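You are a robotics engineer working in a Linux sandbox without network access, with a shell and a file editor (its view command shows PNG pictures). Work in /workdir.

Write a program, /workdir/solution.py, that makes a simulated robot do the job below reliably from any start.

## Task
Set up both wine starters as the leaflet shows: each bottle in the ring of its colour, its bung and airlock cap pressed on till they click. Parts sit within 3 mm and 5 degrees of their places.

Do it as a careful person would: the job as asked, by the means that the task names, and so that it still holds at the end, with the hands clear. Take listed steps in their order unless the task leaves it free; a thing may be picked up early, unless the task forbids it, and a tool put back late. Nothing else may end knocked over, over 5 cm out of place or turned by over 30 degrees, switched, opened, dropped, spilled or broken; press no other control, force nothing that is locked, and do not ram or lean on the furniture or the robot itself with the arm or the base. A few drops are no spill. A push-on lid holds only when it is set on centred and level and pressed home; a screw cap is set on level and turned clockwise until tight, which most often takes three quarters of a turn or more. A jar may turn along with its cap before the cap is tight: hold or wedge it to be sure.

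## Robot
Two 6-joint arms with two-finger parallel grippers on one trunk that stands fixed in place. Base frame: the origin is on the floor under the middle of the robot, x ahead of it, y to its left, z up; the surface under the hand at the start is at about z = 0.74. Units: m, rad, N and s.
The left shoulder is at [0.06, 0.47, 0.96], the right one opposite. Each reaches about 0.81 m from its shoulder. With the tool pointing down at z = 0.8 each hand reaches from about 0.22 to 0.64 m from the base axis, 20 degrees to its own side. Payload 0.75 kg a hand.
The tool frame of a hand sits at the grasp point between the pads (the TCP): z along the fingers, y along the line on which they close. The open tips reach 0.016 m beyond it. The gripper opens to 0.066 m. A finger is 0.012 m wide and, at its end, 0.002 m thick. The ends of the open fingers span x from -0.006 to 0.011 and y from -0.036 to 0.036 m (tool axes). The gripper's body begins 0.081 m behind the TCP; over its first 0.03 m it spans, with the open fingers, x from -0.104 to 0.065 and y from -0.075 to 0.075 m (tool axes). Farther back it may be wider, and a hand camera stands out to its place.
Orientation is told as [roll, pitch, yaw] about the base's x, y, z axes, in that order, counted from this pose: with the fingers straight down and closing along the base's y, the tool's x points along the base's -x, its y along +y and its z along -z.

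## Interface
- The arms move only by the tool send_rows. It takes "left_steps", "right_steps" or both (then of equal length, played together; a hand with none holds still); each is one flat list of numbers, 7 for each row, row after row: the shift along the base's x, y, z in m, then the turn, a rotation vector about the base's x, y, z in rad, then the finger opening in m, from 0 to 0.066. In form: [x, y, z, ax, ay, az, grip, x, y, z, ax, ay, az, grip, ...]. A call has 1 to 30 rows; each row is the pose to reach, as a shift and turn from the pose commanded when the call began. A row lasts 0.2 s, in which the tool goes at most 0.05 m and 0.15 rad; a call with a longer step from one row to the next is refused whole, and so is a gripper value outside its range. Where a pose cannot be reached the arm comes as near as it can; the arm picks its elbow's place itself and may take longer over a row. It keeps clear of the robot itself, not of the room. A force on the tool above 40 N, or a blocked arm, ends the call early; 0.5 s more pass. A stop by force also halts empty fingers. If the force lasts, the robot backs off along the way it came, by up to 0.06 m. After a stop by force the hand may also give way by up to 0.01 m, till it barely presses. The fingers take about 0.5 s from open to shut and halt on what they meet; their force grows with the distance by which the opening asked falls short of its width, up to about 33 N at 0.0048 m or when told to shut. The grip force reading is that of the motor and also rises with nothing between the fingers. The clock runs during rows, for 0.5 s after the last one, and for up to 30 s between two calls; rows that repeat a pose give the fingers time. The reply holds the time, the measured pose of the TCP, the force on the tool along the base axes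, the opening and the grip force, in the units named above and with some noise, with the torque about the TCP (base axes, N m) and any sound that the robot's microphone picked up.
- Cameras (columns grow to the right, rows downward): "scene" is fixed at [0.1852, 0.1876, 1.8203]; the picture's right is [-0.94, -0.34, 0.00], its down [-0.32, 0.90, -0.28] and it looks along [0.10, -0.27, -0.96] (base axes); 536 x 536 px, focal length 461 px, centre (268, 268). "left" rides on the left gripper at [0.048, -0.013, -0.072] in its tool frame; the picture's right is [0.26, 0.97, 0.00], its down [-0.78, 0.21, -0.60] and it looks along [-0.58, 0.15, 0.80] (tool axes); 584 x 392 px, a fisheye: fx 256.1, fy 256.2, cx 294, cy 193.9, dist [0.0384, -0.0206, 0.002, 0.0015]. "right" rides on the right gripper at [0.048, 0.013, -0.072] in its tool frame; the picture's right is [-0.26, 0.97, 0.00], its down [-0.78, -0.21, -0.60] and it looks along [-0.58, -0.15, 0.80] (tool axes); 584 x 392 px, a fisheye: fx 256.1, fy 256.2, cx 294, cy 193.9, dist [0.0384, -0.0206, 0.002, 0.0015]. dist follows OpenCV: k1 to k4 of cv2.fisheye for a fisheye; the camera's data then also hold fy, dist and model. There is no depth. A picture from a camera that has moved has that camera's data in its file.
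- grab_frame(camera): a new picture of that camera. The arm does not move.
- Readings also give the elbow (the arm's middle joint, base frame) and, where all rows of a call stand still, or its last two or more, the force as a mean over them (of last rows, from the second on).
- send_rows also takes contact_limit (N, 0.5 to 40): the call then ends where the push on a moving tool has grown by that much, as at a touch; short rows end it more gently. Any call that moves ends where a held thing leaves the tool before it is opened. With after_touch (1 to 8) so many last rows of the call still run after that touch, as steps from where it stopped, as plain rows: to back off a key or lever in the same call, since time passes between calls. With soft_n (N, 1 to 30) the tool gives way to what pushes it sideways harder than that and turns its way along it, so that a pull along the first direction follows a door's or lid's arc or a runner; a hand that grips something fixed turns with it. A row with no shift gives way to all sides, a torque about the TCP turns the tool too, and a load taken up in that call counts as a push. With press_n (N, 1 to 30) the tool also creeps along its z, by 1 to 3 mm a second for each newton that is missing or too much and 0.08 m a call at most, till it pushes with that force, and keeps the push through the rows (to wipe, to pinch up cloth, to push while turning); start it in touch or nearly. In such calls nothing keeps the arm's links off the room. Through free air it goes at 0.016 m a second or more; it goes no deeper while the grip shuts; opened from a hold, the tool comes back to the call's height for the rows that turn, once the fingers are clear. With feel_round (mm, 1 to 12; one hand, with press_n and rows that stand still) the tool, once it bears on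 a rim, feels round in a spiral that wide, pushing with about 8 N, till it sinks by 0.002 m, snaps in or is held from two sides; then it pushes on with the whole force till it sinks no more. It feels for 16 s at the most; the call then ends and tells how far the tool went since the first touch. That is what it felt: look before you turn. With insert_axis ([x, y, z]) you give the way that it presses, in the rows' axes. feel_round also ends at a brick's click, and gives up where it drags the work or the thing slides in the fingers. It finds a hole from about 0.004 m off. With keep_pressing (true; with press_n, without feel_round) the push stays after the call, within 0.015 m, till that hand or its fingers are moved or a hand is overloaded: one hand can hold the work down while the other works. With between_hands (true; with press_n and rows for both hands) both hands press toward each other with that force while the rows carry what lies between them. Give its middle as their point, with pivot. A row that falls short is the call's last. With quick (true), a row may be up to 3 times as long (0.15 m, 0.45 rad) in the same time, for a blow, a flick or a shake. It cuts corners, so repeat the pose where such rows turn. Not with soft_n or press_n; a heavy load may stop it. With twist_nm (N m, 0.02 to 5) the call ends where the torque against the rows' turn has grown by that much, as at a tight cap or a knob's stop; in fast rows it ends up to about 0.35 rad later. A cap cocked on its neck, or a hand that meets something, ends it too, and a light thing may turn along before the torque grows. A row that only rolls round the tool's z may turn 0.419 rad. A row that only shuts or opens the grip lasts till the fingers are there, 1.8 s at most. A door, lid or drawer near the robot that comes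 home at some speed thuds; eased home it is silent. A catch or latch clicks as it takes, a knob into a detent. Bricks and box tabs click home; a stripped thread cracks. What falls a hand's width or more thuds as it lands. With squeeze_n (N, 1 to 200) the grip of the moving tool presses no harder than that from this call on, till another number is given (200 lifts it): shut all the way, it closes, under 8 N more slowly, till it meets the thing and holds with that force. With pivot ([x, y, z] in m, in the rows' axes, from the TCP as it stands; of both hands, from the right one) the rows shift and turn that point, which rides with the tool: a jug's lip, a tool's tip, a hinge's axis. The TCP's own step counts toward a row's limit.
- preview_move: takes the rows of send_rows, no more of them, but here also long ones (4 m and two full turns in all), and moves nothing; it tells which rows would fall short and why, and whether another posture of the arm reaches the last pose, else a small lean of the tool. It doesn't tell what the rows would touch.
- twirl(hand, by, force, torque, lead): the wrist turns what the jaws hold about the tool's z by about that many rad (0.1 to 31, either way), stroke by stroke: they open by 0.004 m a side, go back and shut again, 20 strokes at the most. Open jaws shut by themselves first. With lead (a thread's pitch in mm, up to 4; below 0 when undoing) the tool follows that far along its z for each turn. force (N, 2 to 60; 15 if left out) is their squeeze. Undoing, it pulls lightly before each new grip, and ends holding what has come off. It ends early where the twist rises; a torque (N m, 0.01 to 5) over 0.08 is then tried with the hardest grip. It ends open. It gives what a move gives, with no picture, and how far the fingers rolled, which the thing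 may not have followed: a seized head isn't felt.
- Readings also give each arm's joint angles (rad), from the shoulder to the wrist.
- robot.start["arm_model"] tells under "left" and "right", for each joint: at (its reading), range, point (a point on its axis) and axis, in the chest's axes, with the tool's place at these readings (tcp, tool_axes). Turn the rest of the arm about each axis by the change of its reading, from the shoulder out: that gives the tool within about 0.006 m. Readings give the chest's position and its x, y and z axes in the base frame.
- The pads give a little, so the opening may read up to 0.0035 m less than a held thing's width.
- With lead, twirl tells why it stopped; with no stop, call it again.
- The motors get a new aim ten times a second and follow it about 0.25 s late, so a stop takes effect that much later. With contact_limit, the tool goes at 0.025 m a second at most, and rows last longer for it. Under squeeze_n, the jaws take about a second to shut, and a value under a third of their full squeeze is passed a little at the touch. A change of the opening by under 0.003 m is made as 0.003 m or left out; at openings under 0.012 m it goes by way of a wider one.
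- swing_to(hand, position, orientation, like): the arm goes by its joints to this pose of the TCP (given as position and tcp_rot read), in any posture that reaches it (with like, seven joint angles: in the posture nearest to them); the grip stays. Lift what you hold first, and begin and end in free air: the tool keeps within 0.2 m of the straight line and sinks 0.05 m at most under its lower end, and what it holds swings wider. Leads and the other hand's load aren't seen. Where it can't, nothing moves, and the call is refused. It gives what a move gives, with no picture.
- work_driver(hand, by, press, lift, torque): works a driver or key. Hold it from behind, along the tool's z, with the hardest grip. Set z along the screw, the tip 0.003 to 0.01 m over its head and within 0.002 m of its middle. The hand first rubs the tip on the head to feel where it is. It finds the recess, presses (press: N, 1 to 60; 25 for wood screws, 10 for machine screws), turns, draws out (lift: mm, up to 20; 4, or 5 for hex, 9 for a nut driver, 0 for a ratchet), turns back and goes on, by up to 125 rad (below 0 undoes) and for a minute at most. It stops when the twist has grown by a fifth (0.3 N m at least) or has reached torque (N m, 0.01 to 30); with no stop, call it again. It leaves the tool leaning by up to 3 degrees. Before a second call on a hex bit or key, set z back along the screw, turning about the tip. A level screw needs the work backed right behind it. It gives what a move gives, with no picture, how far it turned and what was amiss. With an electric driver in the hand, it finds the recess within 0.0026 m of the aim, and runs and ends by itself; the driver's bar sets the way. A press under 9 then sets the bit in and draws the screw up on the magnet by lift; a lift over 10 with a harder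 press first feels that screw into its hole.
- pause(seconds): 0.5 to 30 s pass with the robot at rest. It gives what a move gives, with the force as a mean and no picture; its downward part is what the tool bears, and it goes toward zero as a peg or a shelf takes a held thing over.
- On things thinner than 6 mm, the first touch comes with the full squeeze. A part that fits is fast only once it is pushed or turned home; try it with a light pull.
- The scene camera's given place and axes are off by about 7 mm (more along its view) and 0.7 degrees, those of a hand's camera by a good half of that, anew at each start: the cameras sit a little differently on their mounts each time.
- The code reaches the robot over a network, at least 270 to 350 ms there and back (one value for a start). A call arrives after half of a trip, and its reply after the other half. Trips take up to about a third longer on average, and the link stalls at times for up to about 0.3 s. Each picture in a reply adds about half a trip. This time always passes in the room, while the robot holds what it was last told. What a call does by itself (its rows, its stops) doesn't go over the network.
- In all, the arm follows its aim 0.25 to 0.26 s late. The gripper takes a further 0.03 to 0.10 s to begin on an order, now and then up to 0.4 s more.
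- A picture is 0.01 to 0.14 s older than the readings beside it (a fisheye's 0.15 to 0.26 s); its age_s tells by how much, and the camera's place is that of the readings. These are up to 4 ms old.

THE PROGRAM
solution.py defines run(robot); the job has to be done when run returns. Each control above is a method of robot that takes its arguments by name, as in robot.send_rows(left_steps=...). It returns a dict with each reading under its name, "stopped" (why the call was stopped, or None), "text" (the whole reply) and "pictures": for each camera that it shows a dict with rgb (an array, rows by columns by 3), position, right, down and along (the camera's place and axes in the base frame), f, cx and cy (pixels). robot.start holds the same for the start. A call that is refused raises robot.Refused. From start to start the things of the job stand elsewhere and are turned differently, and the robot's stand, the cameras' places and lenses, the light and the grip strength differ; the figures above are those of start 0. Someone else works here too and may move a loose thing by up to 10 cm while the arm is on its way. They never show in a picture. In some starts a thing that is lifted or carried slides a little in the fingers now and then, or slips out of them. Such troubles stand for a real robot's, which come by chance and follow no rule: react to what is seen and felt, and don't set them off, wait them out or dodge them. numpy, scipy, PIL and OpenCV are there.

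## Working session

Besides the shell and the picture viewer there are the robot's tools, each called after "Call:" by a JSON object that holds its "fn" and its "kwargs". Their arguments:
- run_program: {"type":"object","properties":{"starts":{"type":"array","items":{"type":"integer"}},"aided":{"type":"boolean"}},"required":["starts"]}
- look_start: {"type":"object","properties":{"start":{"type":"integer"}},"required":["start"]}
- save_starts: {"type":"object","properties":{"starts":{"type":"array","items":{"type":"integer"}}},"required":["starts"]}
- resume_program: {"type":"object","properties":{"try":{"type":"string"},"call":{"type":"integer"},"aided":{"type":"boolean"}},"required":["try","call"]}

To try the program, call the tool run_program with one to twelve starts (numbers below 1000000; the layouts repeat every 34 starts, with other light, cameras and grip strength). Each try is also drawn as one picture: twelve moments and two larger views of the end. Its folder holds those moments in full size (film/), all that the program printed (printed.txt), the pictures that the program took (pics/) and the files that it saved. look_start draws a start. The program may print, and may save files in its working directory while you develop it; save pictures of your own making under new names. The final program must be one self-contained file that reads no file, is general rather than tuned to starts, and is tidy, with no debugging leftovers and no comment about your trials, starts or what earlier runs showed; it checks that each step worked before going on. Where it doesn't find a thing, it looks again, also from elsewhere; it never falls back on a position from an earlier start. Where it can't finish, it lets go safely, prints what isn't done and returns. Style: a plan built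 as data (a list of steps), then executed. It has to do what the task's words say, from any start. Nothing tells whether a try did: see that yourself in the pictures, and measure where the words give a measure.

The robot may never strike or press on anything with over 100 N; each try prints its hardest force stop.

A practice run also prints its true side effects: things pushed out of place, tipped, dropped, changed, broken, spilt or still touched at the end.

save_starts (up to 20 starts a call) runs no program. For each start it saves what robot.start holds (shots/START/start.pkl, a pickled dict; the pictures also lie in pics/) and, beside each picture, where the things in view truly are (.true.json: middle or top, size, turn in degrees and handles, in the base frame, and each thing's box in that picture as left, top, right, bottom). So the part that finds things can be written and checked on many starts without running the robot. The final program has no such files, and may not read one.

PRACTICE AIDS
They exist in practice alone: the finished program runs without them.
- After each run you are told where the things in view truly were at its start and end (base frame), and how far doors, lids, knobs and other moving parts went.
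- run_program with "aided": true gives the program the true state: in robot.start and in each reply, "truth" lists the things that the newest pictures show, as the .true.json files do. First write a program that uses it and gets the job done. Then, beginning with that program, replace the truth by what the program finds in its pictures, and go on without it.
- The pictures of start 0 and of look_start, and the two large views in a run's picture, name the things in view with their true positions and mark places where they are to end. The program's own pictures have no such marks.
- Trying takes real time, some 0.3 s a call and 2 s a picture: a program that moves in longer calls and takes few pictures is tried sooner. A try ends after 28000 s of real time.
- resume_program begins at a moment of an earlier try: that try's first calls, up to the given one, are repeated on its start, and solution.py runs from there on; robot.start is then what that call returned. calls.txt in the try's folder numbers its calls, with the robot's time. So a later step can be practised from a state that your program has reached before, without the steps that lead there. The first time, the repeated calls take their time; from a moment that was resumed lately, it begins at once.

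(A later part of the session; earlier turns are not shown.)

View /workdir/v/m.png

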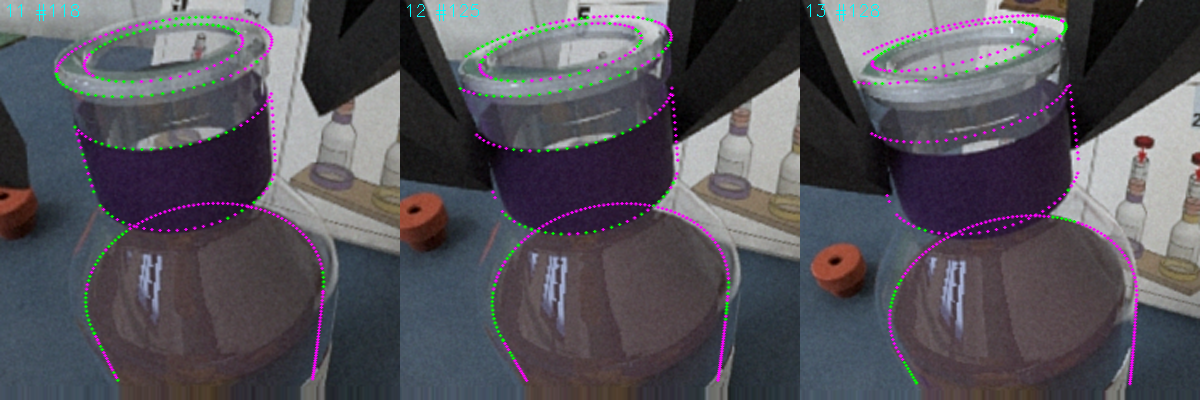

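```bash
cd /workdir && wc -l src/*.py dev/*.py && cat build.sh && cat src/00_head.py src/10_shapes.py
```

```text
   114 src/00_head.py
   169 src/10_shapes.py
   248 src/20_arm.py
   177 src/30_sight.py
   270 src/40_survey.py
    99 src/45_world.py
   198 src/50_space.py
   255 src/60_skills.py
    22 src/70_plan.py
    25 dev/an1.py
    15 dev/an2.py
    16 dev/an3.py
    80 dev/arm1.py
    33 dev/base0.py
    80 dev/cal1.py
    70 dev/cal2.py
    28 dev/cal3.py
    41 dev/dims.py
    32 dev/dyn1.py
    18 dev/dyn2.py
    15 dev/dyn3.py
    15 dev/dyn4.py
     6 dev/ed.py
    67 dev/fing.py
    41 dev/fr.py
    19 dev/fr2.py
    34 dev/fv.py
    87 dev/kin0.py
    56 dev/lab.py
     6 dev/lay.py
    12 dev/load.py
    13 dev/mont.py
    43 dev/p1.py
    47 dev/poses.py
    80 dev/rec.py
    29 dev/sag.py
     9 dev/show.py
    22 dev/t_survey.py
    63 dev/vis0.py
     4 dev/x1.py
    20 dev/x10.py
    22 dev/x11.py
    13 dev/x2.py
    29 dev/x3.py
    16 dev/x4.py
    27 dev/x5.py
    27 dev/x6.py
     9 dev/x7.py
    11 dev/x8.py
    12 dev/x9.py
    13 dev/zoom.py
  2857 total
#!/bin/sh
cd /workdir
if [ "$1" = final ]; then cat src/*.py > solution.py; else cat src/*.py dev/rec.py > solution.py; fi
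python3 -c "import ast;ast.parse(open('/workdir/solution.py').read())" && wc -l solution.py
"""Set up two wine starters: bottle, bung, airlock, bell and cap in each ring of the board.

The hand cameras survey the table and calibrate the arms. Each part is then found by fitting its
outline, gripped, aligned over its seat while the other hand watches, put in and checked.
Lengths are in metres and angles in radians; poses are in the base frame unless said otherwise.
"""
import itertools
from dataclasses import dataclass, field, replace

import cv2
import numpy as np
from scipy import ndimage
from scipy.optimize import least_squares
from scipy.spatial.distance import cdist
from scipy.spatial.transform import Rotation

MM = 0.001
DEG = np.pi / 180
UP = np.array([0.0, 0.0, 1.0])
TABLE, BOARD_TOP = 0.74, 0.754


class Trouble(Exception):
    """A step went wrong in a way that calls for a new look and another try."""


class Overload(Trouble):
    """The robot ended a move because of the force that it read."""


# ---------------------------------------------------------------- geometry

def norm(v):
    return np.linalg.norm(v, axis=-1)


def unit(v):
    v = np.asarray(v, float)
    return v / (norm(v)[..., None] + 1e-12)


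def turn(rotvec):
    return Rotation.from_rotvec(rotvec).as_matrix()


def rotvec(matrix):
    return Rotation.from_matrix(matrix).as_rotvec()


def about_z(angle):
    c, s = np.cos(angle), np.sin(angle)
    return np.array([[c, -s, 0], [s, c, 0], [0, 0, 1]])


def about_y(angle):
    c, s = np.cos(angle), np.sin(angle)
    return np.array([[c, 0, s], [0, 1, 0], [-s, 0, c]])


def angle_between(a, b):
    return np.arctan2(norm(np.cross(a, b)), np.dot(a, b))


def turn_onto(a, b):
    """The smallest rotation that takes direction a to direction b."""
    side = np.cross(a, b)
    if norm(side) < 1e-9:
        side = np.cross(a, [0.6, 0.8, 0.1])
    return turn(unit(side) * angle_between(a, b))


def bearing(v):
    return np.arctan2(v[1], v[0])


def level(v):
    """The horizontal part of a vector."""
    return v * np.array([1.0, 1.0, 0.0])


def grid(*axes):
    """All combinations of the values, one per row."""
    return np.stack(np.meshgrid(*axes, indexing="ij"), -1).reshape(-1, len(axes))


@dataclass(frozen=True, eq=False)
class Pose:
    """A position and a rotation; the @ operator chains poses or carries points."""
    p: np.ndarray
    R: np.ndarray = field(default_factory=lambda: np.eye(3))

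    def __matmul__(self, other):
        if isinstance(other, Pose):
            return Pose(self.p + self.R @ other.p, self.R @ other.R)
        return np.asarray(other) @ self.R.T + self.p

    @property
    def axis(self):
        return self.R[:, 2]

    def inverse(self):
        return Pose(-self.R.T @ self.p, self.R.T)

    def shifted(self, shift):
        return Pose(self.p + shift, self.R)

    def turned(self, rotation, pivot):
        return Pose(pivot + rotation @ (self.p - pivot), rotation @ self.R)

    def nudged(self, change):
        """Shifted by the first three numbers and turned by the last three, in its own axes."""
        return self @ Pose(np.asarray(change[:3]), turn(change[3:]))


# ---------------------------------------------------------------- shapes

@dataclass(frozen=True)
class Drum:
    """A cylinder round a thing's axis, in millimetres. Its form says which edges show: the
    outline of a solid, the near side of a sleeve, both circles of a face, and none of glass."""
    bottom: float
    top: float
    radius: float
    colour: str = ""
    form: str = "solid"
    bore: float = 0.0


def bottle_shape(wine, band):
    return (Drum(5, 95, 30.1, wine), Drum(130, 147, 19.1, band, "sleeve"),
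            Drum(156.5, 156.5, 19.9, "white", "face", 14.7), Drum(0, 105, 34, form="glass"),
            Drum(105, 120, 28, form="glass"), Drum(120, 156, 20.5, form="glass"))


SHAPES = {
    "purple ring": (Drum(0, 18, 43.4, "purple", bore=36),),
    "yellow ring": (Drum(0, 18, 43.4, "yellow", bore=36),),
    "plum bottle": bottle_shape("plum", "purple"),
    "apple bottle": bottle_shape("apple", "yellow"),
    "bung": (Drum(0, 2, 12.2, "red"), Drum(2, 16, 13.6, "red"), Drum(16, 29, 18.8, "red"),
             Drum(29, 29, 5, "dark", "face")),
    "airlock": (Drum(0, 24, 3.5, "pale"), Drum(24, 78, 17.2, "pale"),
                Drum(46.9, 48.1, 17.2, "dark", "sleeve"), Drum(77, 77, 17.8, "white", "face", 15.3)),
    "bell": (Drum(0, 30, 11, "white"),),
    "cap": (Drum(0, 12, 21.5, "red"),),
}


@dataclass(eq=False)
class Thing:
    """A round thing; its pose is that of the middle of its foot, with z along its axis."""
    name: str
    pose: Pose

    @property
    def drums(self):
        return SHAPES[self.name]

    @property
    def height(self):
        return max(drum.top for drum in self.drums) * MM

    @property
    def radius(self):
        return max(drum.radius for drum in self.drums) * MM

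    @property
    def middle(self):
        return self.pose @ [0, 0, self.height / 2]

    @property
    def surface(self):
        """Points on its surface, in its own frame."""
        return MM * np.array([(drum.radius * np.cos(angle), drum.radius * np.sin(angle), height)
                              for drum in self.drums if drum.form in ("solid", "glass")
                              for height in np.linspace(drum.bottom, drum.top, int((drum.top - drum.bottom) / 30) + 2)
                              for angle in np.arange(0, 360, 40) * DEG])

    def distance(self, points):
        """How far points are from its surface."""
        local = self.pose.inverse() @ points / MM
        radius, height = norm(local[..., :2]), local[..., 2]
        gaps = [(radius - drum.radius, np.maximum(drum.bottom - height, height - drum.top))
                for drum in self.drums]
        return MM * np.min([np.where((a > 0) & (b > 0), np.hypot(a, b), np.maximum(a, b))
                            for a, b in gaps], axis=0)

    def pierced(self, points, eye, behind=False):
        """Whether it stands between points and the eye or, if that is asked too, behind them."""
        start = self.pose.inverse() @ points / MM
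        way = self.pose.inverse() @ eye / MM - start + 1e-9
        closest = -(start * way)[:, :2].sum(1) / (way * way)[:, :2].sum(1)
        hit = np.zeros(len(points), bool)
        for drum in self.drums:
            if drum.form == "solid" or (drum.form == "glass" and not behind):
                ends = (np.array([[drum.bottom], [drum.top]]) - start[:, 2]) / way[:, 2]
                first, last = np.maximum(ends.min(0), -9 if behind else 0), np.minimum(ends.max(0), 1)
                at = np.array([np.clip(closest, first, last), first, last])
                radii = norm(start[:, :2] + at[..., None] * way[:, :2])
                hit |= (first < last) & (radii[0] < drum.radius) & (radii[1:].max(0) > drum.bore)
        return hit

    def lines(self, view):
        """Its edges in a view as (colour, points, directions along them, directions outward)."""
        eye = self.pose.inverse() @ view.pose.p / MM
        spacing = max(norm(view.pose.p - self.middle) / MM * 3 / view.focal[0], 1.0)
        for drum in self.drums:
            for points, along, outward in drum_edges(drum, eye, spacing):
                points, keep = self.pose @ (points * MM), slice(None)
                along, outward = along @ self.pose.R.T, outward @ self.pose.R.T
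                if drum.form == "solid":
                    keep = ~self.pierced(points + 0.04 * MM * outward, view.pose.p, behind=True)
                yield drum.colour, points[keep], along[keep], outward[keep]


def drum_edges(drum, eye, spacing):
    """The circles and flanks of a drum that may show from the eye, in the drum's own frame."""
    if drum.form == "glass" or (drum.form == "face" and eye[2] < drum.top + 0.15 * norm(eye[:2])):
        return
    ends = [(drum.top, 1)] + [(drum.bottom, -1)] * (drum.form != "face")
    for (height, end), (radius, side) in itertools.product(ends, [(drum.radius, 1), (drum.bore, -1)]):
        if radius:
            angles = np.linspace(0, 2 * np.pi, int(max(2 * np.pi * radius / spacing, 12)), False)
            out = np.column_stack([np.cos(angles), np.sin(angles), 0 * angles])
            if drum.form == "sleeve":
                out = out[out @ eye > radius + 0.15 * norm(eye[:2])]
            outward = side * out * (drum.form != "sleeve") + end * UP * (drum.form != "face")
            yield radius * out + height * UP, np.cross(UP, out), outward
    heights = np.arange(drum.bottom + spacing / 2, drum.top - spacing / 4, spacing)
    if len(heights) > 1 and norm(eye[:2]) > 1.05 * drum.radius:
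        for side in (-1, 1):
            out = about_z(bearing(eye) + side * np.arccos(drum.radius / norm(eye[:2])))[:, 0]
            ones = np.ones((len(heights), 1))
            yield drum.radius * out + heights[:, None] * UP, ones * UP, ones * out


@dataclass(eq=False)
class Block:
    """A convex obstacle, given by the planes of its faces (outward normal, distance)."""
    pose: Pose
    faces: np.ndarray

    def distance(self, points):
        return ((self.pose.inverse() @ points) @ self.faces[:, :3].T - self.faces[:, 3]).max(-1)

    def pierced(self, points, eye):
        start = (self.pose.inverse() @ points) @ self.faces[:, :3].T - self.faces[:, 3]
        rate = (self.pose.inverse() @ eye) @ self.faces[:, :3].T - self.faces[:, 3] - start + 1e-12
        crossing = -start / rate
        return np.where(rate < 0, crossing, 0).max(1).clip(0) < np.where(rate > 0, crossing, 1).min(1).clip(None, 1)


def box_faces(length, width, height):
    return np.column_stack([np.vstack([np.eye(3), -np.eye(3)]),
                            [length / 2, width / 2, height, length / 2, width / 2, 0]])


def finger_blocks(tool, gap):
    """The two fingers of a hand as wedges, a little larger than they are."""
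    return [Block(tool, np.array([[0, 0, 1, 17.5 * MM], [0, 0, -1, 0.11], [0, -side, 0, -gap / 2 + 0.7 * MM],
                                  [0, side, 0.45, gap / 2 + 11 * MM], [1, 0, 0.27, 13.5 * MM],
                                  [-1, 0, 0.38, 9 * MM]]))
            for side in (-1, 1)]


@dataclass(eq=False)
class Fingers:
    """The edges of a hand's fingers that its own camera sees against the background."""
    pose: Pose
    # From, to and outward in the tool frame, with y counted from the pad; millimetres.
    EDGES = (((9.0, 3.5, 13.2), (14.14, 14.17, -12), (2, 1, 1), 12),
             ((5.55, 0.03, 16), (0.4, 0.01, 16), (0, -1, 1), 6),
             ((-2.19, 0.24, 13.54), (-15.96, 4.03, -25), (-2, -1, 0), 14))

    def lines(self, view):
        for (start, end, outward, count), side in itertools.product(self.EDGES, (-1, 1)):
            mirror = np.array([1, side, 1])
            points = (np.linspace(start, end, count) * MM + [0, view.gap / 2, 0]) * mirror
            along, outward = (np.tile(self.pose.R @ (v * mirror), (count, 1))
                              for v in (unit(np.subtract(end, start)), unit(outward)))
            yield "dark", self.pose @ points, along, outward
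```

```bash
cd /workdir && cat src/20_arm.py src/30_sight.py
```

```text
# ---------------------------------------------------------------- arms

FINGERS_DOWN = np.diag([-1.0, 1.0, -1.0])
UPPER_ARM, ELBOW_BEND, FOREARM, HAND = np.hypot(0.3, 0.06), np.arctan2(0.06, 0.3), 0.3, 0.1997
JOINT_SIGNS = {"left": np.array([-1, 1, 1, -1, 1, -1]), "right": np.ones(6)}
# The joints are kept clear of their ends and of the stretched elbow and wrist.
JOINTS_LOW = np.array([-2.6, -1.6, 0.56, -2.8, 0.3, -2.85])
JOINTS_HIGH = np.array([2.6, 1.15, 2.85, 2.8, 2.12, 2.85])
FRICTION = np.array([4.3, 3.7, 5.2, 2.0, 1.6, 2.0]) * 1e-3  # the lag of a joint behind its aim
LOAD_FRICTION = np.array([0, 1.5, 0.5, 0, 0, 0]) * 1e-3  # further lag per N m
SOFTNESS = np.array([4.3, 4.3, 3.6, 13.0, 13.0, 40.0]) * 1e-3  # rad per N m
LINK_WEIGHTS = (5.0, 4.5, 2.0, 0.7)  # N at the elbow, the wrist, the pads and the hand's back
# What the readings miss: the offsets of the six joints, then the flex of three links in rad per N m.
ERRORS_USUAL = np.array([0, 0, 0, 0, 0, 0, 1.2e-3, 2e-3, 3e-3])
ERRORS_SPREAD = np.array([1.7 * DEG] * 6 + [1e-3, 1.5e-3, 3e-3])
OPEN = 0.066
PAD = np.array([3, 0, 10]) * MM  # the point between the pads where parts are held


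def tool_axes(yaw, pitch):
    """Fingers down, swung forward by the pitch and then turned by the yaw."""
    return about_z(yaw) @ about_y(-pitch) @ FINGERS_DOWN


class Arm:
    """One arm with its hand camera. Joint angles are as the motors read them, poses are true."""

    def __init__(self, robot, side):
        self.robot, self.side = robot, side
        start = robot.start
        self.shoulder = np.round(start["chest position"], 3) + start["arm_model"][side]["point"][1]
        self.errors = ERRORS_USUAL
        self.bias = np.zeros(6)
        self.opening, self.payload = OPEN, 0.0
        self.held = None  # the part in the hand, with its pose in the tool frame
        self.balance = np.ones(3, np.float32)  # the gains that take out the camera's colour cast
        self.read(start)
        self.aim = self.q + self.droop(self.q)
        self.mount = self.chain(self.q)[0].inverse() @ camera_pose(start["pictures"][side])

    def chain(self, q):
        """The tool pose, the joint axes and a point on each axis, for exact joint angles."""
        waist = about_z(q[0])
        elbow = self.shoulder + UPPER_ARM * waist @ about_y(q[1] + ELBOW_BEND)[:, 2]
        forearm = waist @ about_y(q[1] + q[2])
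        wrist = elbow + FOREARM * forearm[:, 2]
        rolled = forearm @ about_z(q[3])
        hand = rolled @ about_y(q[4]) @ about_z(q[5])
        axes = np.array([UP, waist[:, 1], waist[:, 1], forearm[:, 2], rolled[:, 1], hand[:, 2]])
        points = np.array([self.shoulder, self.shoulder, elbow, wrist, wrist, wrist])
        return Pose(wrist + HAND * hand[:, 2], hand), axes, points

    def jacobian(self, q, point=None):
        tool, axes, points = self.chain(q)
        return np.hstack([np.cross(axes, (tool.p if point is None else point) - points), axes]).T

    def gravity(self, q, payload=0.0):
        """The torque of the arm's and a payload's weight on each joint."""
        tool, axes, points = self.chain(q)
        places = np.array([points[2], points[3], tool @ PAD, tool @ [-0.1, 0, -0.1]])
        weights = np.tile(np.add(LINK_WEIGHTS, [0, 0, payload, 0]), (6, 1))
        weights[2:, 0] = 0
        arms = weights @ places - weights.sum(1)[:, None] * points
        return arms[:, 0] * axes[:, 1] - arms[:, 1] * axes[:, 0]

    def droop(self, q):
        """What has to be added to a joint's aim for it to stand at q."""
        return self.bias - SOFTNESS * self.gravity(q, self.payload)

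    def lag(self, q):
        return FRICTION + LOAD_FRICTION * np.abs(self.gravity(q, self.payload))

    def deviation(self, q, errors=None):
        """By how much the true joint angles differ from their readings."""
        errors = self.errors if errors is None else errors
        return errors[:6] + self.gravity(q) * [0, errors[6], errors[7], errors[8], errors[8], 0]

    def pose(self, q=None, errors=None):
        q = self.q if q is None else q
        return self.chain(q + self.deviation(q, errors))[0]

    def solve(self, pose, margin=0.0):
        """The joint readings for a tool pose, or None where the arm cannot take it well."""
        wrist = pose.p - HAND * pose.axis - self.shoulder
        cosine = (wrist @ wrist - UPPER_ARM ** 2 - FOREARM ** 2) / (2 * UPPER_ARM * FOREARM)
        if abs(cosine) > 1:
            return None
        bend, waist = np.arccos(cosine), bearing(wrist)
        lean = np.arctan2(np.hypot(wrist[0], wrist[1]), wrist[2]) - ELBOW_BEND
        lean -= np.arctan2(FOREARM * np.sin(bend), UPPER_ARM + FOREARM * cosine)
        rest = (about_z(waist) @ about_y(lean + bend + ELBOW_BEND)).T @ pose.R
        q = np.array([waist, lean, bend + ELBOW_BEND, bearing(rest[:, 2]),
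                      np.arccos(np.clip(rest[2, 2], -1, 1)), np.arctan2(rest[2, 1], -rest[2, 0])])
        q -= self.deviation(q)
        return q if np.all((q > JOINTS_LOW + margin) & (q < JOINTS_HIGH - margin)) else None

    def heading(self, point):
        return bearing(point - self.shoulder)

    def read(self, reply):
        """Take in a reply. The coarse joint readings are refined by the finer pose reading."""
        q = np.delete(reply[self.side + "_joint angles"], 2) * JOINT_SIGNS[self.side]
        tool = self.chain(q)[0]
        axes = Rotation.from_euler("xyz", reply[self.side + "_tcp_rot"]).as_matrix() @ FINGERS_DOWN
        miss = np.r_[reply[self.side + "_position"] - tool.p, rotvec(axes @ tool.R.T)]
        self.q = q + self.joint_step(q, miss, [0.1 * MM] * 3 + [1.5e-3] * 3, 0.55e-3)
        self.gap = reply[self.side + "_finger_gap"]
        self.force = np.array(reply[self.side + "_force"])

    def joint_step(self, q, miss, miss_spread, joint_spread, point=None):
        """The joint motion that best makes up for a miss in position and rotation."""
        jacobian = self.jacobian(q, point)
        weighted = jacobian.T / np.square(miss_spread)
        stiffness = np.eye(6) / np.square(joint_spread)
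        return np.linalg.solve(weighted @ jacobian + stiffness, weighted @ miss)

    def rows(self, aims):
        start = self.chain(self.aim)[0]
        poses = [self.chain(aim)[0] for aim in aims]
        return [float(value) for pose in poses
                for value in (*(pose.p - start.p), *rotvec(pose.R @ start.R.T), self.opening)]

    def send(self, aims, **options):
        """Play joint aims, one per row."""
        for first in range(0, len(aims), 30):
            batch = aims[first:first + 30]
            reply = self.robot.send_rows(**{self.side + "_steps": self.rows(batch)}, **options)
            self.robot.take_in(reply)
            self.aim = batch[-1]
            if reply["stopped"] or any("out of reach" in key for key in reply):
                self.aim = self.q
                self.swing(self.q)
                kind = Overload if "force" in str(reply["stopped"]) else Trouble
                raise kind(f"the {self.side} arm was {reply['stopped'] or 'out of reach'}")

    def follow(self, path, speed=1.0):
        """Run through closely spaced joint positions. Friction alone can set off the force stop
        of a stretched arm, so after one such stop the rest is tried more slowly."""
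        try:
            self.sweep(path, speed)
        except Overload:
            self.sweep(path[norm(np.array(path) - self.q).argmin():], speed / 2)

    def sweep(self, path, speed):
        """Play a path smoothly, with the aims ahead of friction and droop."""
        path = np.array([self.q, *path])
        poses = [self.chain(q)[0] for q in path]
        lengths = [max(norm(b.p - a.p) / 0.03, norm(rotvec(b.R @ a.R.T)) / 0.09, step / 0.12, 1e-6)
                   for a, b, step in zip(poses, poses[1:], np.abs(np.diff(path, axis=0)).max(1))]
        marks = np.r_[0, np.cumsum(lengths)] / speed
        count = int(marks[-1] + 3)
        pace = np.minimum(np.minimum(np.arange(count), np.arange(count)[::-1]) + 0.6, 2.6)
        stops = np.cumsum(pace) / pace.sum() * marks[-1]
        aims, way, last = [], np.zeros(6), self.q
        for q in np.array([np.interp(stops, marks, joint) for joint in path.T]).T:
            moving = np.abs(q - last) > 1e-3
            way, last = np.where(moving, np.sign(q - last), way), np.where(moving, q, last)
            aims.append(q + self.droop(q) + way * self.lag(q))
        self.send(aims + aims[-1:])
        self.bias = self.bias + 0.3 * np.clip(path[-1] - self.q, -0.015, 0.015) * np.abs(way)

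    def line(self, start, goal):
        """Joint positions along a straight move of the tool, or None if it cannot be made."""
        twist = rotvec(goal.R @ start.R.T)
        count = int(max(norm(goal.p - start.p) / 0.015, norm(twist) / 0.08) + 1)
        path = [self.solve(Pose(start.p + share * (goal.p - start.p), turn(share * twist) @ start.R))
                for share in np.arange(1, count + 1) / count]
        if any(q is None for q in path) or (count > 1 and np.abs(np.diff(path, axis=0)).max() > 0.6):
            return None
        return path

    def glide(self, goal, speed=0.4):
        path = self.line(self.pose(), goal)
        if path is None:
            raise Trouble(f"the {self.side} arm cannot make a move")
        self.follow(path, speed)

    def miss(self, goal, point):
        """The shift of a point of the tool, and the turn, that are left to reach a pose."""
        pose = self.pose()
        return np.r_[goal @ point - pose @ point, rotvec(goal.R @ pose.R.T)]

    def step(self, goal, point):
        """Make one small move toward a pose and learn from how it came out."""
        spread = [0.15 * MM, 0.15 * MM, 0.4 * MM] + [5e-3] * 3
        change = self.joint_step(self.q, self.miss(goal, point), spread, 4e-3, self.pose() @ point)
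        before, wanted = self.q, self.q + change
        lead = np.sign(change) * (np.abs(change) > 0.6e-3) * self.lag(wanted)
        self.ramp(wanted + self.droop(wanted) + lead)
        stuck = (self.q - before) * change < 0.3 * change ** 2
        self.bias = self.bias + 0.35 * (wanted - self.q) + 0.15 * stuck * lead

    def settle(self, goal, point, tolerance, tries=8):
        """Edge a point of the tool to its goal; in height, thrice the tolerance will do."""
        for _ in range(tries):
            miss = self.miss(goal, point)
            if norm(miss[:3] * [1, 1, 1 / 3]) < tolerance and norm(miss[3:]) < 1.6 * DEG:
                break
            self.step(goal, point)

    def ramp(self, aim):
        count = int(np.abs(aim - self.aim).max() / 0.03) + 1
        self.send([*np.linspace(self.aim, aim, count + 1)[1:], aim])

    def bear(self, payload):
        """Stay in place with another load; a negative one is a push downward."""
        self.payload = payload
        self.ramp(self.q + self.droop(self.q))

    def grip(self, opening, squeeze=200):
        self.opening = opening
        self.send([self.aim] * 3, squeeze_n=squeeze)

    def swing(self, q):
        """Go by the joints to an absolute position, which also renews the commanded pose."""
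        aim = q + self.droop(q)
        pose = self.chain(aim)[0]
        self.robot.take_in(self.robot.swing_to(
            hand=self.side, position=pose.p.tolist(),
            orientation=Rotation.from_matrix(pose.R @ FINGERS_DOWN).as_euler("xyz").tolist(),
            like=np.insert(aim * JOINT_SIGNS[self.side], 2, 0).tolist()))
        self.aim = aim


class Robot:
    """The robot's controls together with its two arms, which are kept up to date."""

    def __init__(self, controls):
        self.controls, self.clicks = controls, 0
        self.arms = [Arm(self, side) for side in ("left", "right")]

    def __getattr__(self, name):
        return getattr(self.controls, name)

    def take_in(self, reply):
        self.clicks += any(sound in str(reply.get("heard")) for sound in ("click", "snap"))
        for arm in self.arms:
            arm.read(reply)

    def other(self, arm):
        return self.arms[arm is self.arms[0]]

    def look(self, *arms):
        """Let the arms come to rest, then take a picture with each."""
        self.take_in(self.pause(seconds=0.5))
        return [View(self.grab_frame(camera=arm.side)["pictures"][arm.side], arm) for arm in arms]


# ---------------------------------------------------------------- pictures

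TABLE_COLOUR = np.array([0.27, 0.33, 0.39], np.float32)
# The mix of red, green and blue that is higher on a thing than beside it; any change for pale ones.
CHANNELS = {"red": (1, -1, 0), "purple": (0.9, -1.8, 0.9), "yellow": (0, 1, -1), "pale": (0, 0, 0),
            "white": (0.2, 0.2, 0.6), "dark": (-0.6, -0.3, -0.1), "plum": (1.3, -1.5, 0.2), "apple": (0.6, 0.4, -1)}
CLEAR_EDGE = 0.06  # contrast from which an edge counts in full


def camera_pose(picture):
    axes = np.column_stack([picture["right"], picture["down"], picture["along"]])
    return Pose(np.array(picture["position"], float), Rotation.from_matrix(axes).as_matrix())


class View:
    """A picture from a hand camera, with the camera's pose and the fingers that hide part of it."""

    def __init__(self, picture, arm):
        self.arm, self.q, self.gap = arm, arm.q.copy(), arm.gap
        self.focal = np.array([picture["f"], picture["fy"]])
        self.centre = np.array([picture["cx"], picture["cy"]])
        self.lens = np.r_[picture["dist"][::-1], 1]
        self.rgb = cv2.GaussianBlur(np.asarray(picture["rgb"], np.float32) / 255, (0, 0), 0.7)
        self.hands = [(each, each.q.copy(), each.gap) for each in arm.robot.arms]
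        self.place()

    def place(self):
        """Reckon the pose from the arm's present calibration."""
        self.pose = self.arm.pose(self.q) @ self.arm.mount
        self.fingers = [block for arm, q, gap in self.hands for block in finger_blocks(arm.pose(q), gap)]

    def project(self, points):
        local = (points - self.pose.p) @ self.pose.R
        aside = np.hypot(local[..., 0], local[..., 1]) + 1e-12
        angle = np.minimum(np.arctan2(aside, local[..., 2]), 1.3)
        scale = angle * np.polyval(self.lens, angle ** 2) / aside
        return self.centre + self.focal * local[..., :2] * scale[..., None]

    def rays(self, pixels):
        offset = (pixels - self.centre) / self.focal
        angle = bent = norm(offset)
        for _ in range(6):
            angle = bent / np.polyval(self.lens, angle ** 2)
        return np.column_stack([unit(offset) * np.sin(angle)[:, None], np.cos(angle)]) @ self.pose.R.T

    def covers(self, pixels, border=4):
        rows = pixels[..., 1]
        return (norm(pixels - self.centre) < 278 - border) & (rows > border) & (rows < len(self.rgb) - border)

    def sees(self, points, others=()):
        seen = self.covers(self.project(points))
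        for other in (*self.fingers, *others):
            seen[seen] = ~other.pierced(points[seen], self.pose.p)
        return seen

    def colours(self, pixels):
        return sample(self.rgb, pixels) * self.arm.balance


def sample(image, pixels):
    """Values of an image at a two-dimensional array of pixel positions."""
    return cv2.remap(image, pixels.astype(np.float32), None, cv2.INTER_LINEAR, borderMode=cv2.BORDER_REPLICATE)


class Outline:
    """The points of a thing's edges that a view should show, and what the picture has there."""

    def __init__(self, thing, view, others=()):
        lines = list(thing.lines(view))
        self.points, along, outward = (np.vstack([line[i] for line in lines]) for i in (1, 2, 3))
        self.mix = np.repeat([CHANNELS[line[0]] for line in lines], [len(line[1]) for line in lines], 0)
        sight = unit(self.points - view.pose.p)
        others = [other for other in others if other is not thing and in_line(other, thing, view)]
        seen = view.sees(self.points - 0.5 * MM * sight, others) & (norm(np.cross(along, sight)) > 0.15)
        self.points, self.mix, self.thing, self.view = self.points[seen], self.mix[seen], thing, view
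        self.pixels = view.project(self.points)
        self.slopes = np.stack([view.project(self.points + step) - self.pixels for step in 1e-5 * np.eye(3)], -1) / 1e-5
        self.normals = unit(np.einsum("nij,nj->ni", self.slopes, along[seen]))[:, ::-1] * [1, -1]
        self.normals *= np.sign(np.einsum("ni,nij,nj->n", self.normals, self.slopes, outward[seen]))[:, None]

    def __len__(self):
        return len(self.points)

    def contrast(self, pixels, width):
        """How strongly the colour falls off outward at pixels (trials by points)."""
        step = self.view.colours(pixels - width * self.normals) - self.view.colours(pixels + width * self.normals)
        return np.where(self.mix.any(1), (step * self.mix).sum(-1), norm(step) * 0.6)

    def edges(self, reach):
        """The way in pixels from each point to the best edge within reach, and that edge's weight."""
        steps = np.arange(-reach - 0.5, reach + 0.6, 0.5)
        contrast = self.contrast(self.pixels + steps[:, None, None] * self.normals, 1.0)
        before, here, after = contrast[:-2], contrast[1:-1], contrast[2:]
        merit = here * (here >= before) * (here > after) * np.exp(-0.5 * (steps[1:-1, None] / reach) ** 2)
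        best = merit.argmax(0), np.arange(len(self))
        before, here, after = before[best], here[best], after[best]
        ways = steps[1:-1][best[0]] + 0.25 * (before - after) / np.minimum(before - 2 * here + after, -1e-6)
        weights = np.clip(1.5 * here / CLEAR_EDGE - 0.5, 0, 1) * (merit[best] > 0)
        return np.where(weights > 0, ways, 0), weights

    def gradient(self):
        """How far each point moves along its normal for each of the six numbers of a motion."""
        shift = np.einsum("ni,nij->nj", self.normals, self.slopes)
        return np.hstack([shift, np.cross(self.points, shift)])


def outlines(things, views, others):
    every = (Outline(thing, view, others) for thing, view in itertools.product(things, views))
    return [outline for outline in every if len(outline) > 5]


def in_line(other, thing, view):
    """Whether another thing is near enough to the line of sight to hide something of a thing."""
    way = thing.middle - view.pose.p
    nearest = view.pose.p + np.clip((other.middle - view.pose.p) @ way / (way @ way), 0, 1) * way
    return norm(nearest - other.middle) < sum(each.height / 2 + each.radius for each in (other, thing))


# ---------------------------------------------------------------- fitting outlines to pictures

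def freedom(shifts, turns=(0, 0, 0), pivot=(0, 0, 0), axes=np.eye(3)):
    """Possible motions as columns of likely size: shifts along the axes and turns about them.
    A motion is a shift and a small turn, which takes a point p to p + shift + turn x p."""
    columns = [np.r_[size * axis, 0, 0, 0] for size, axis in zip(shifts, axes.T) if size]
    columns += [size * np.r_[np.cross(pivot, axis), axis] for size, axis in zip(turns, axes.T) if size]
    return np.array(columns).T


def move(bodies, motion):
    for body in bodies:
        body.pose = Pose(body.pose.p + motion[:3] + np.cross(motion[3:], body.pose.p), turn(motion[3:]) @ body.pose.R)


def search(things, motions, views, others=()):
    """The motion that brings things near their places in the pictures, by ever finer random trials."""
    random, best = np.random.default_rng(0), np.zeros(motions.shape[1])
    shown = outlines(things, views, others)
    for size, width, count in ((1.3, 2.5, 900), (0.4, 2.0, 300), (0.15, 1.5, 150)):
        trials = best + size * random.standard_normal((count, len(best))) * (np.arange(count) > 0)[:, None]
        shifts, turns = np.split((trials @ motions.T)[:, None], 2, axis=2)
        score = -0.5 * (trials ** 2).sum(1)
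        for outline in shown:
            pixels = outline.view.project(outline.points + shifts + np.cross(turns, outline.points))
            score += np.tanh(outline.contrast(pixels, width) / (2.5 * CLEAR_EDGE)).sum(1)
        best = trials[score.argmax()]
    return motions @ best


def fit(free, views, others=(), reaches=(4, 3, 2, 1.5, 1.5)):
    """Move groups of things or views, each within its freedom, till the outlines lie on edges."""
    things = dict.fromkeys(body for group, _ in free for body in group if body not in views)
    counts = np.cumsum([motions.shape[1] for _, motions in free])
    state = np.zeros(counts[-1])
    for reach in reaches:
        stiffness, pull = np.eye(len(state)), -state
        for outline in outlines(things, views, others):
            ways, weights = outline.edges(reach)
            weights = weights / (1 + (2.5 * ways / reach) ** 2) / 0.8 ** 2
            slopes = outline.gradient() @ np.hstack(
                [motions * ((outline.thing in group) - (outline.view in group)) for group, motions in free])
            # Blur lets a whole outline grow or shrink a little, which says nothing of its place.
            weighted = slopes.T * weights
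            weighted -= np.outer(weighted.sum(1), weights) / (weights.sum() + 1 / 0.35 ** 2)
            stiffness, pull = stiffness + weighted @ slopes, pull + weighted @ ways
        step = np.linalg.solve(stiffness, pull)
        state += step
        for (group, motions), share in zip(free, np.split(step, counts)):
            move(group, motions @ share)


def support(thing, views, others=()):
    """The share of a thing's outline that lies on edges; little where little of it is in view."""
    found = [outline.edges(1.5) for outline in outlines([thing], views, others)]
    count = sum(len(ways) for ways, _ in found)
    return sum(weights @ (np.abs(ways) < 1.1) for ways, weights in found) / max(count, 24)
```

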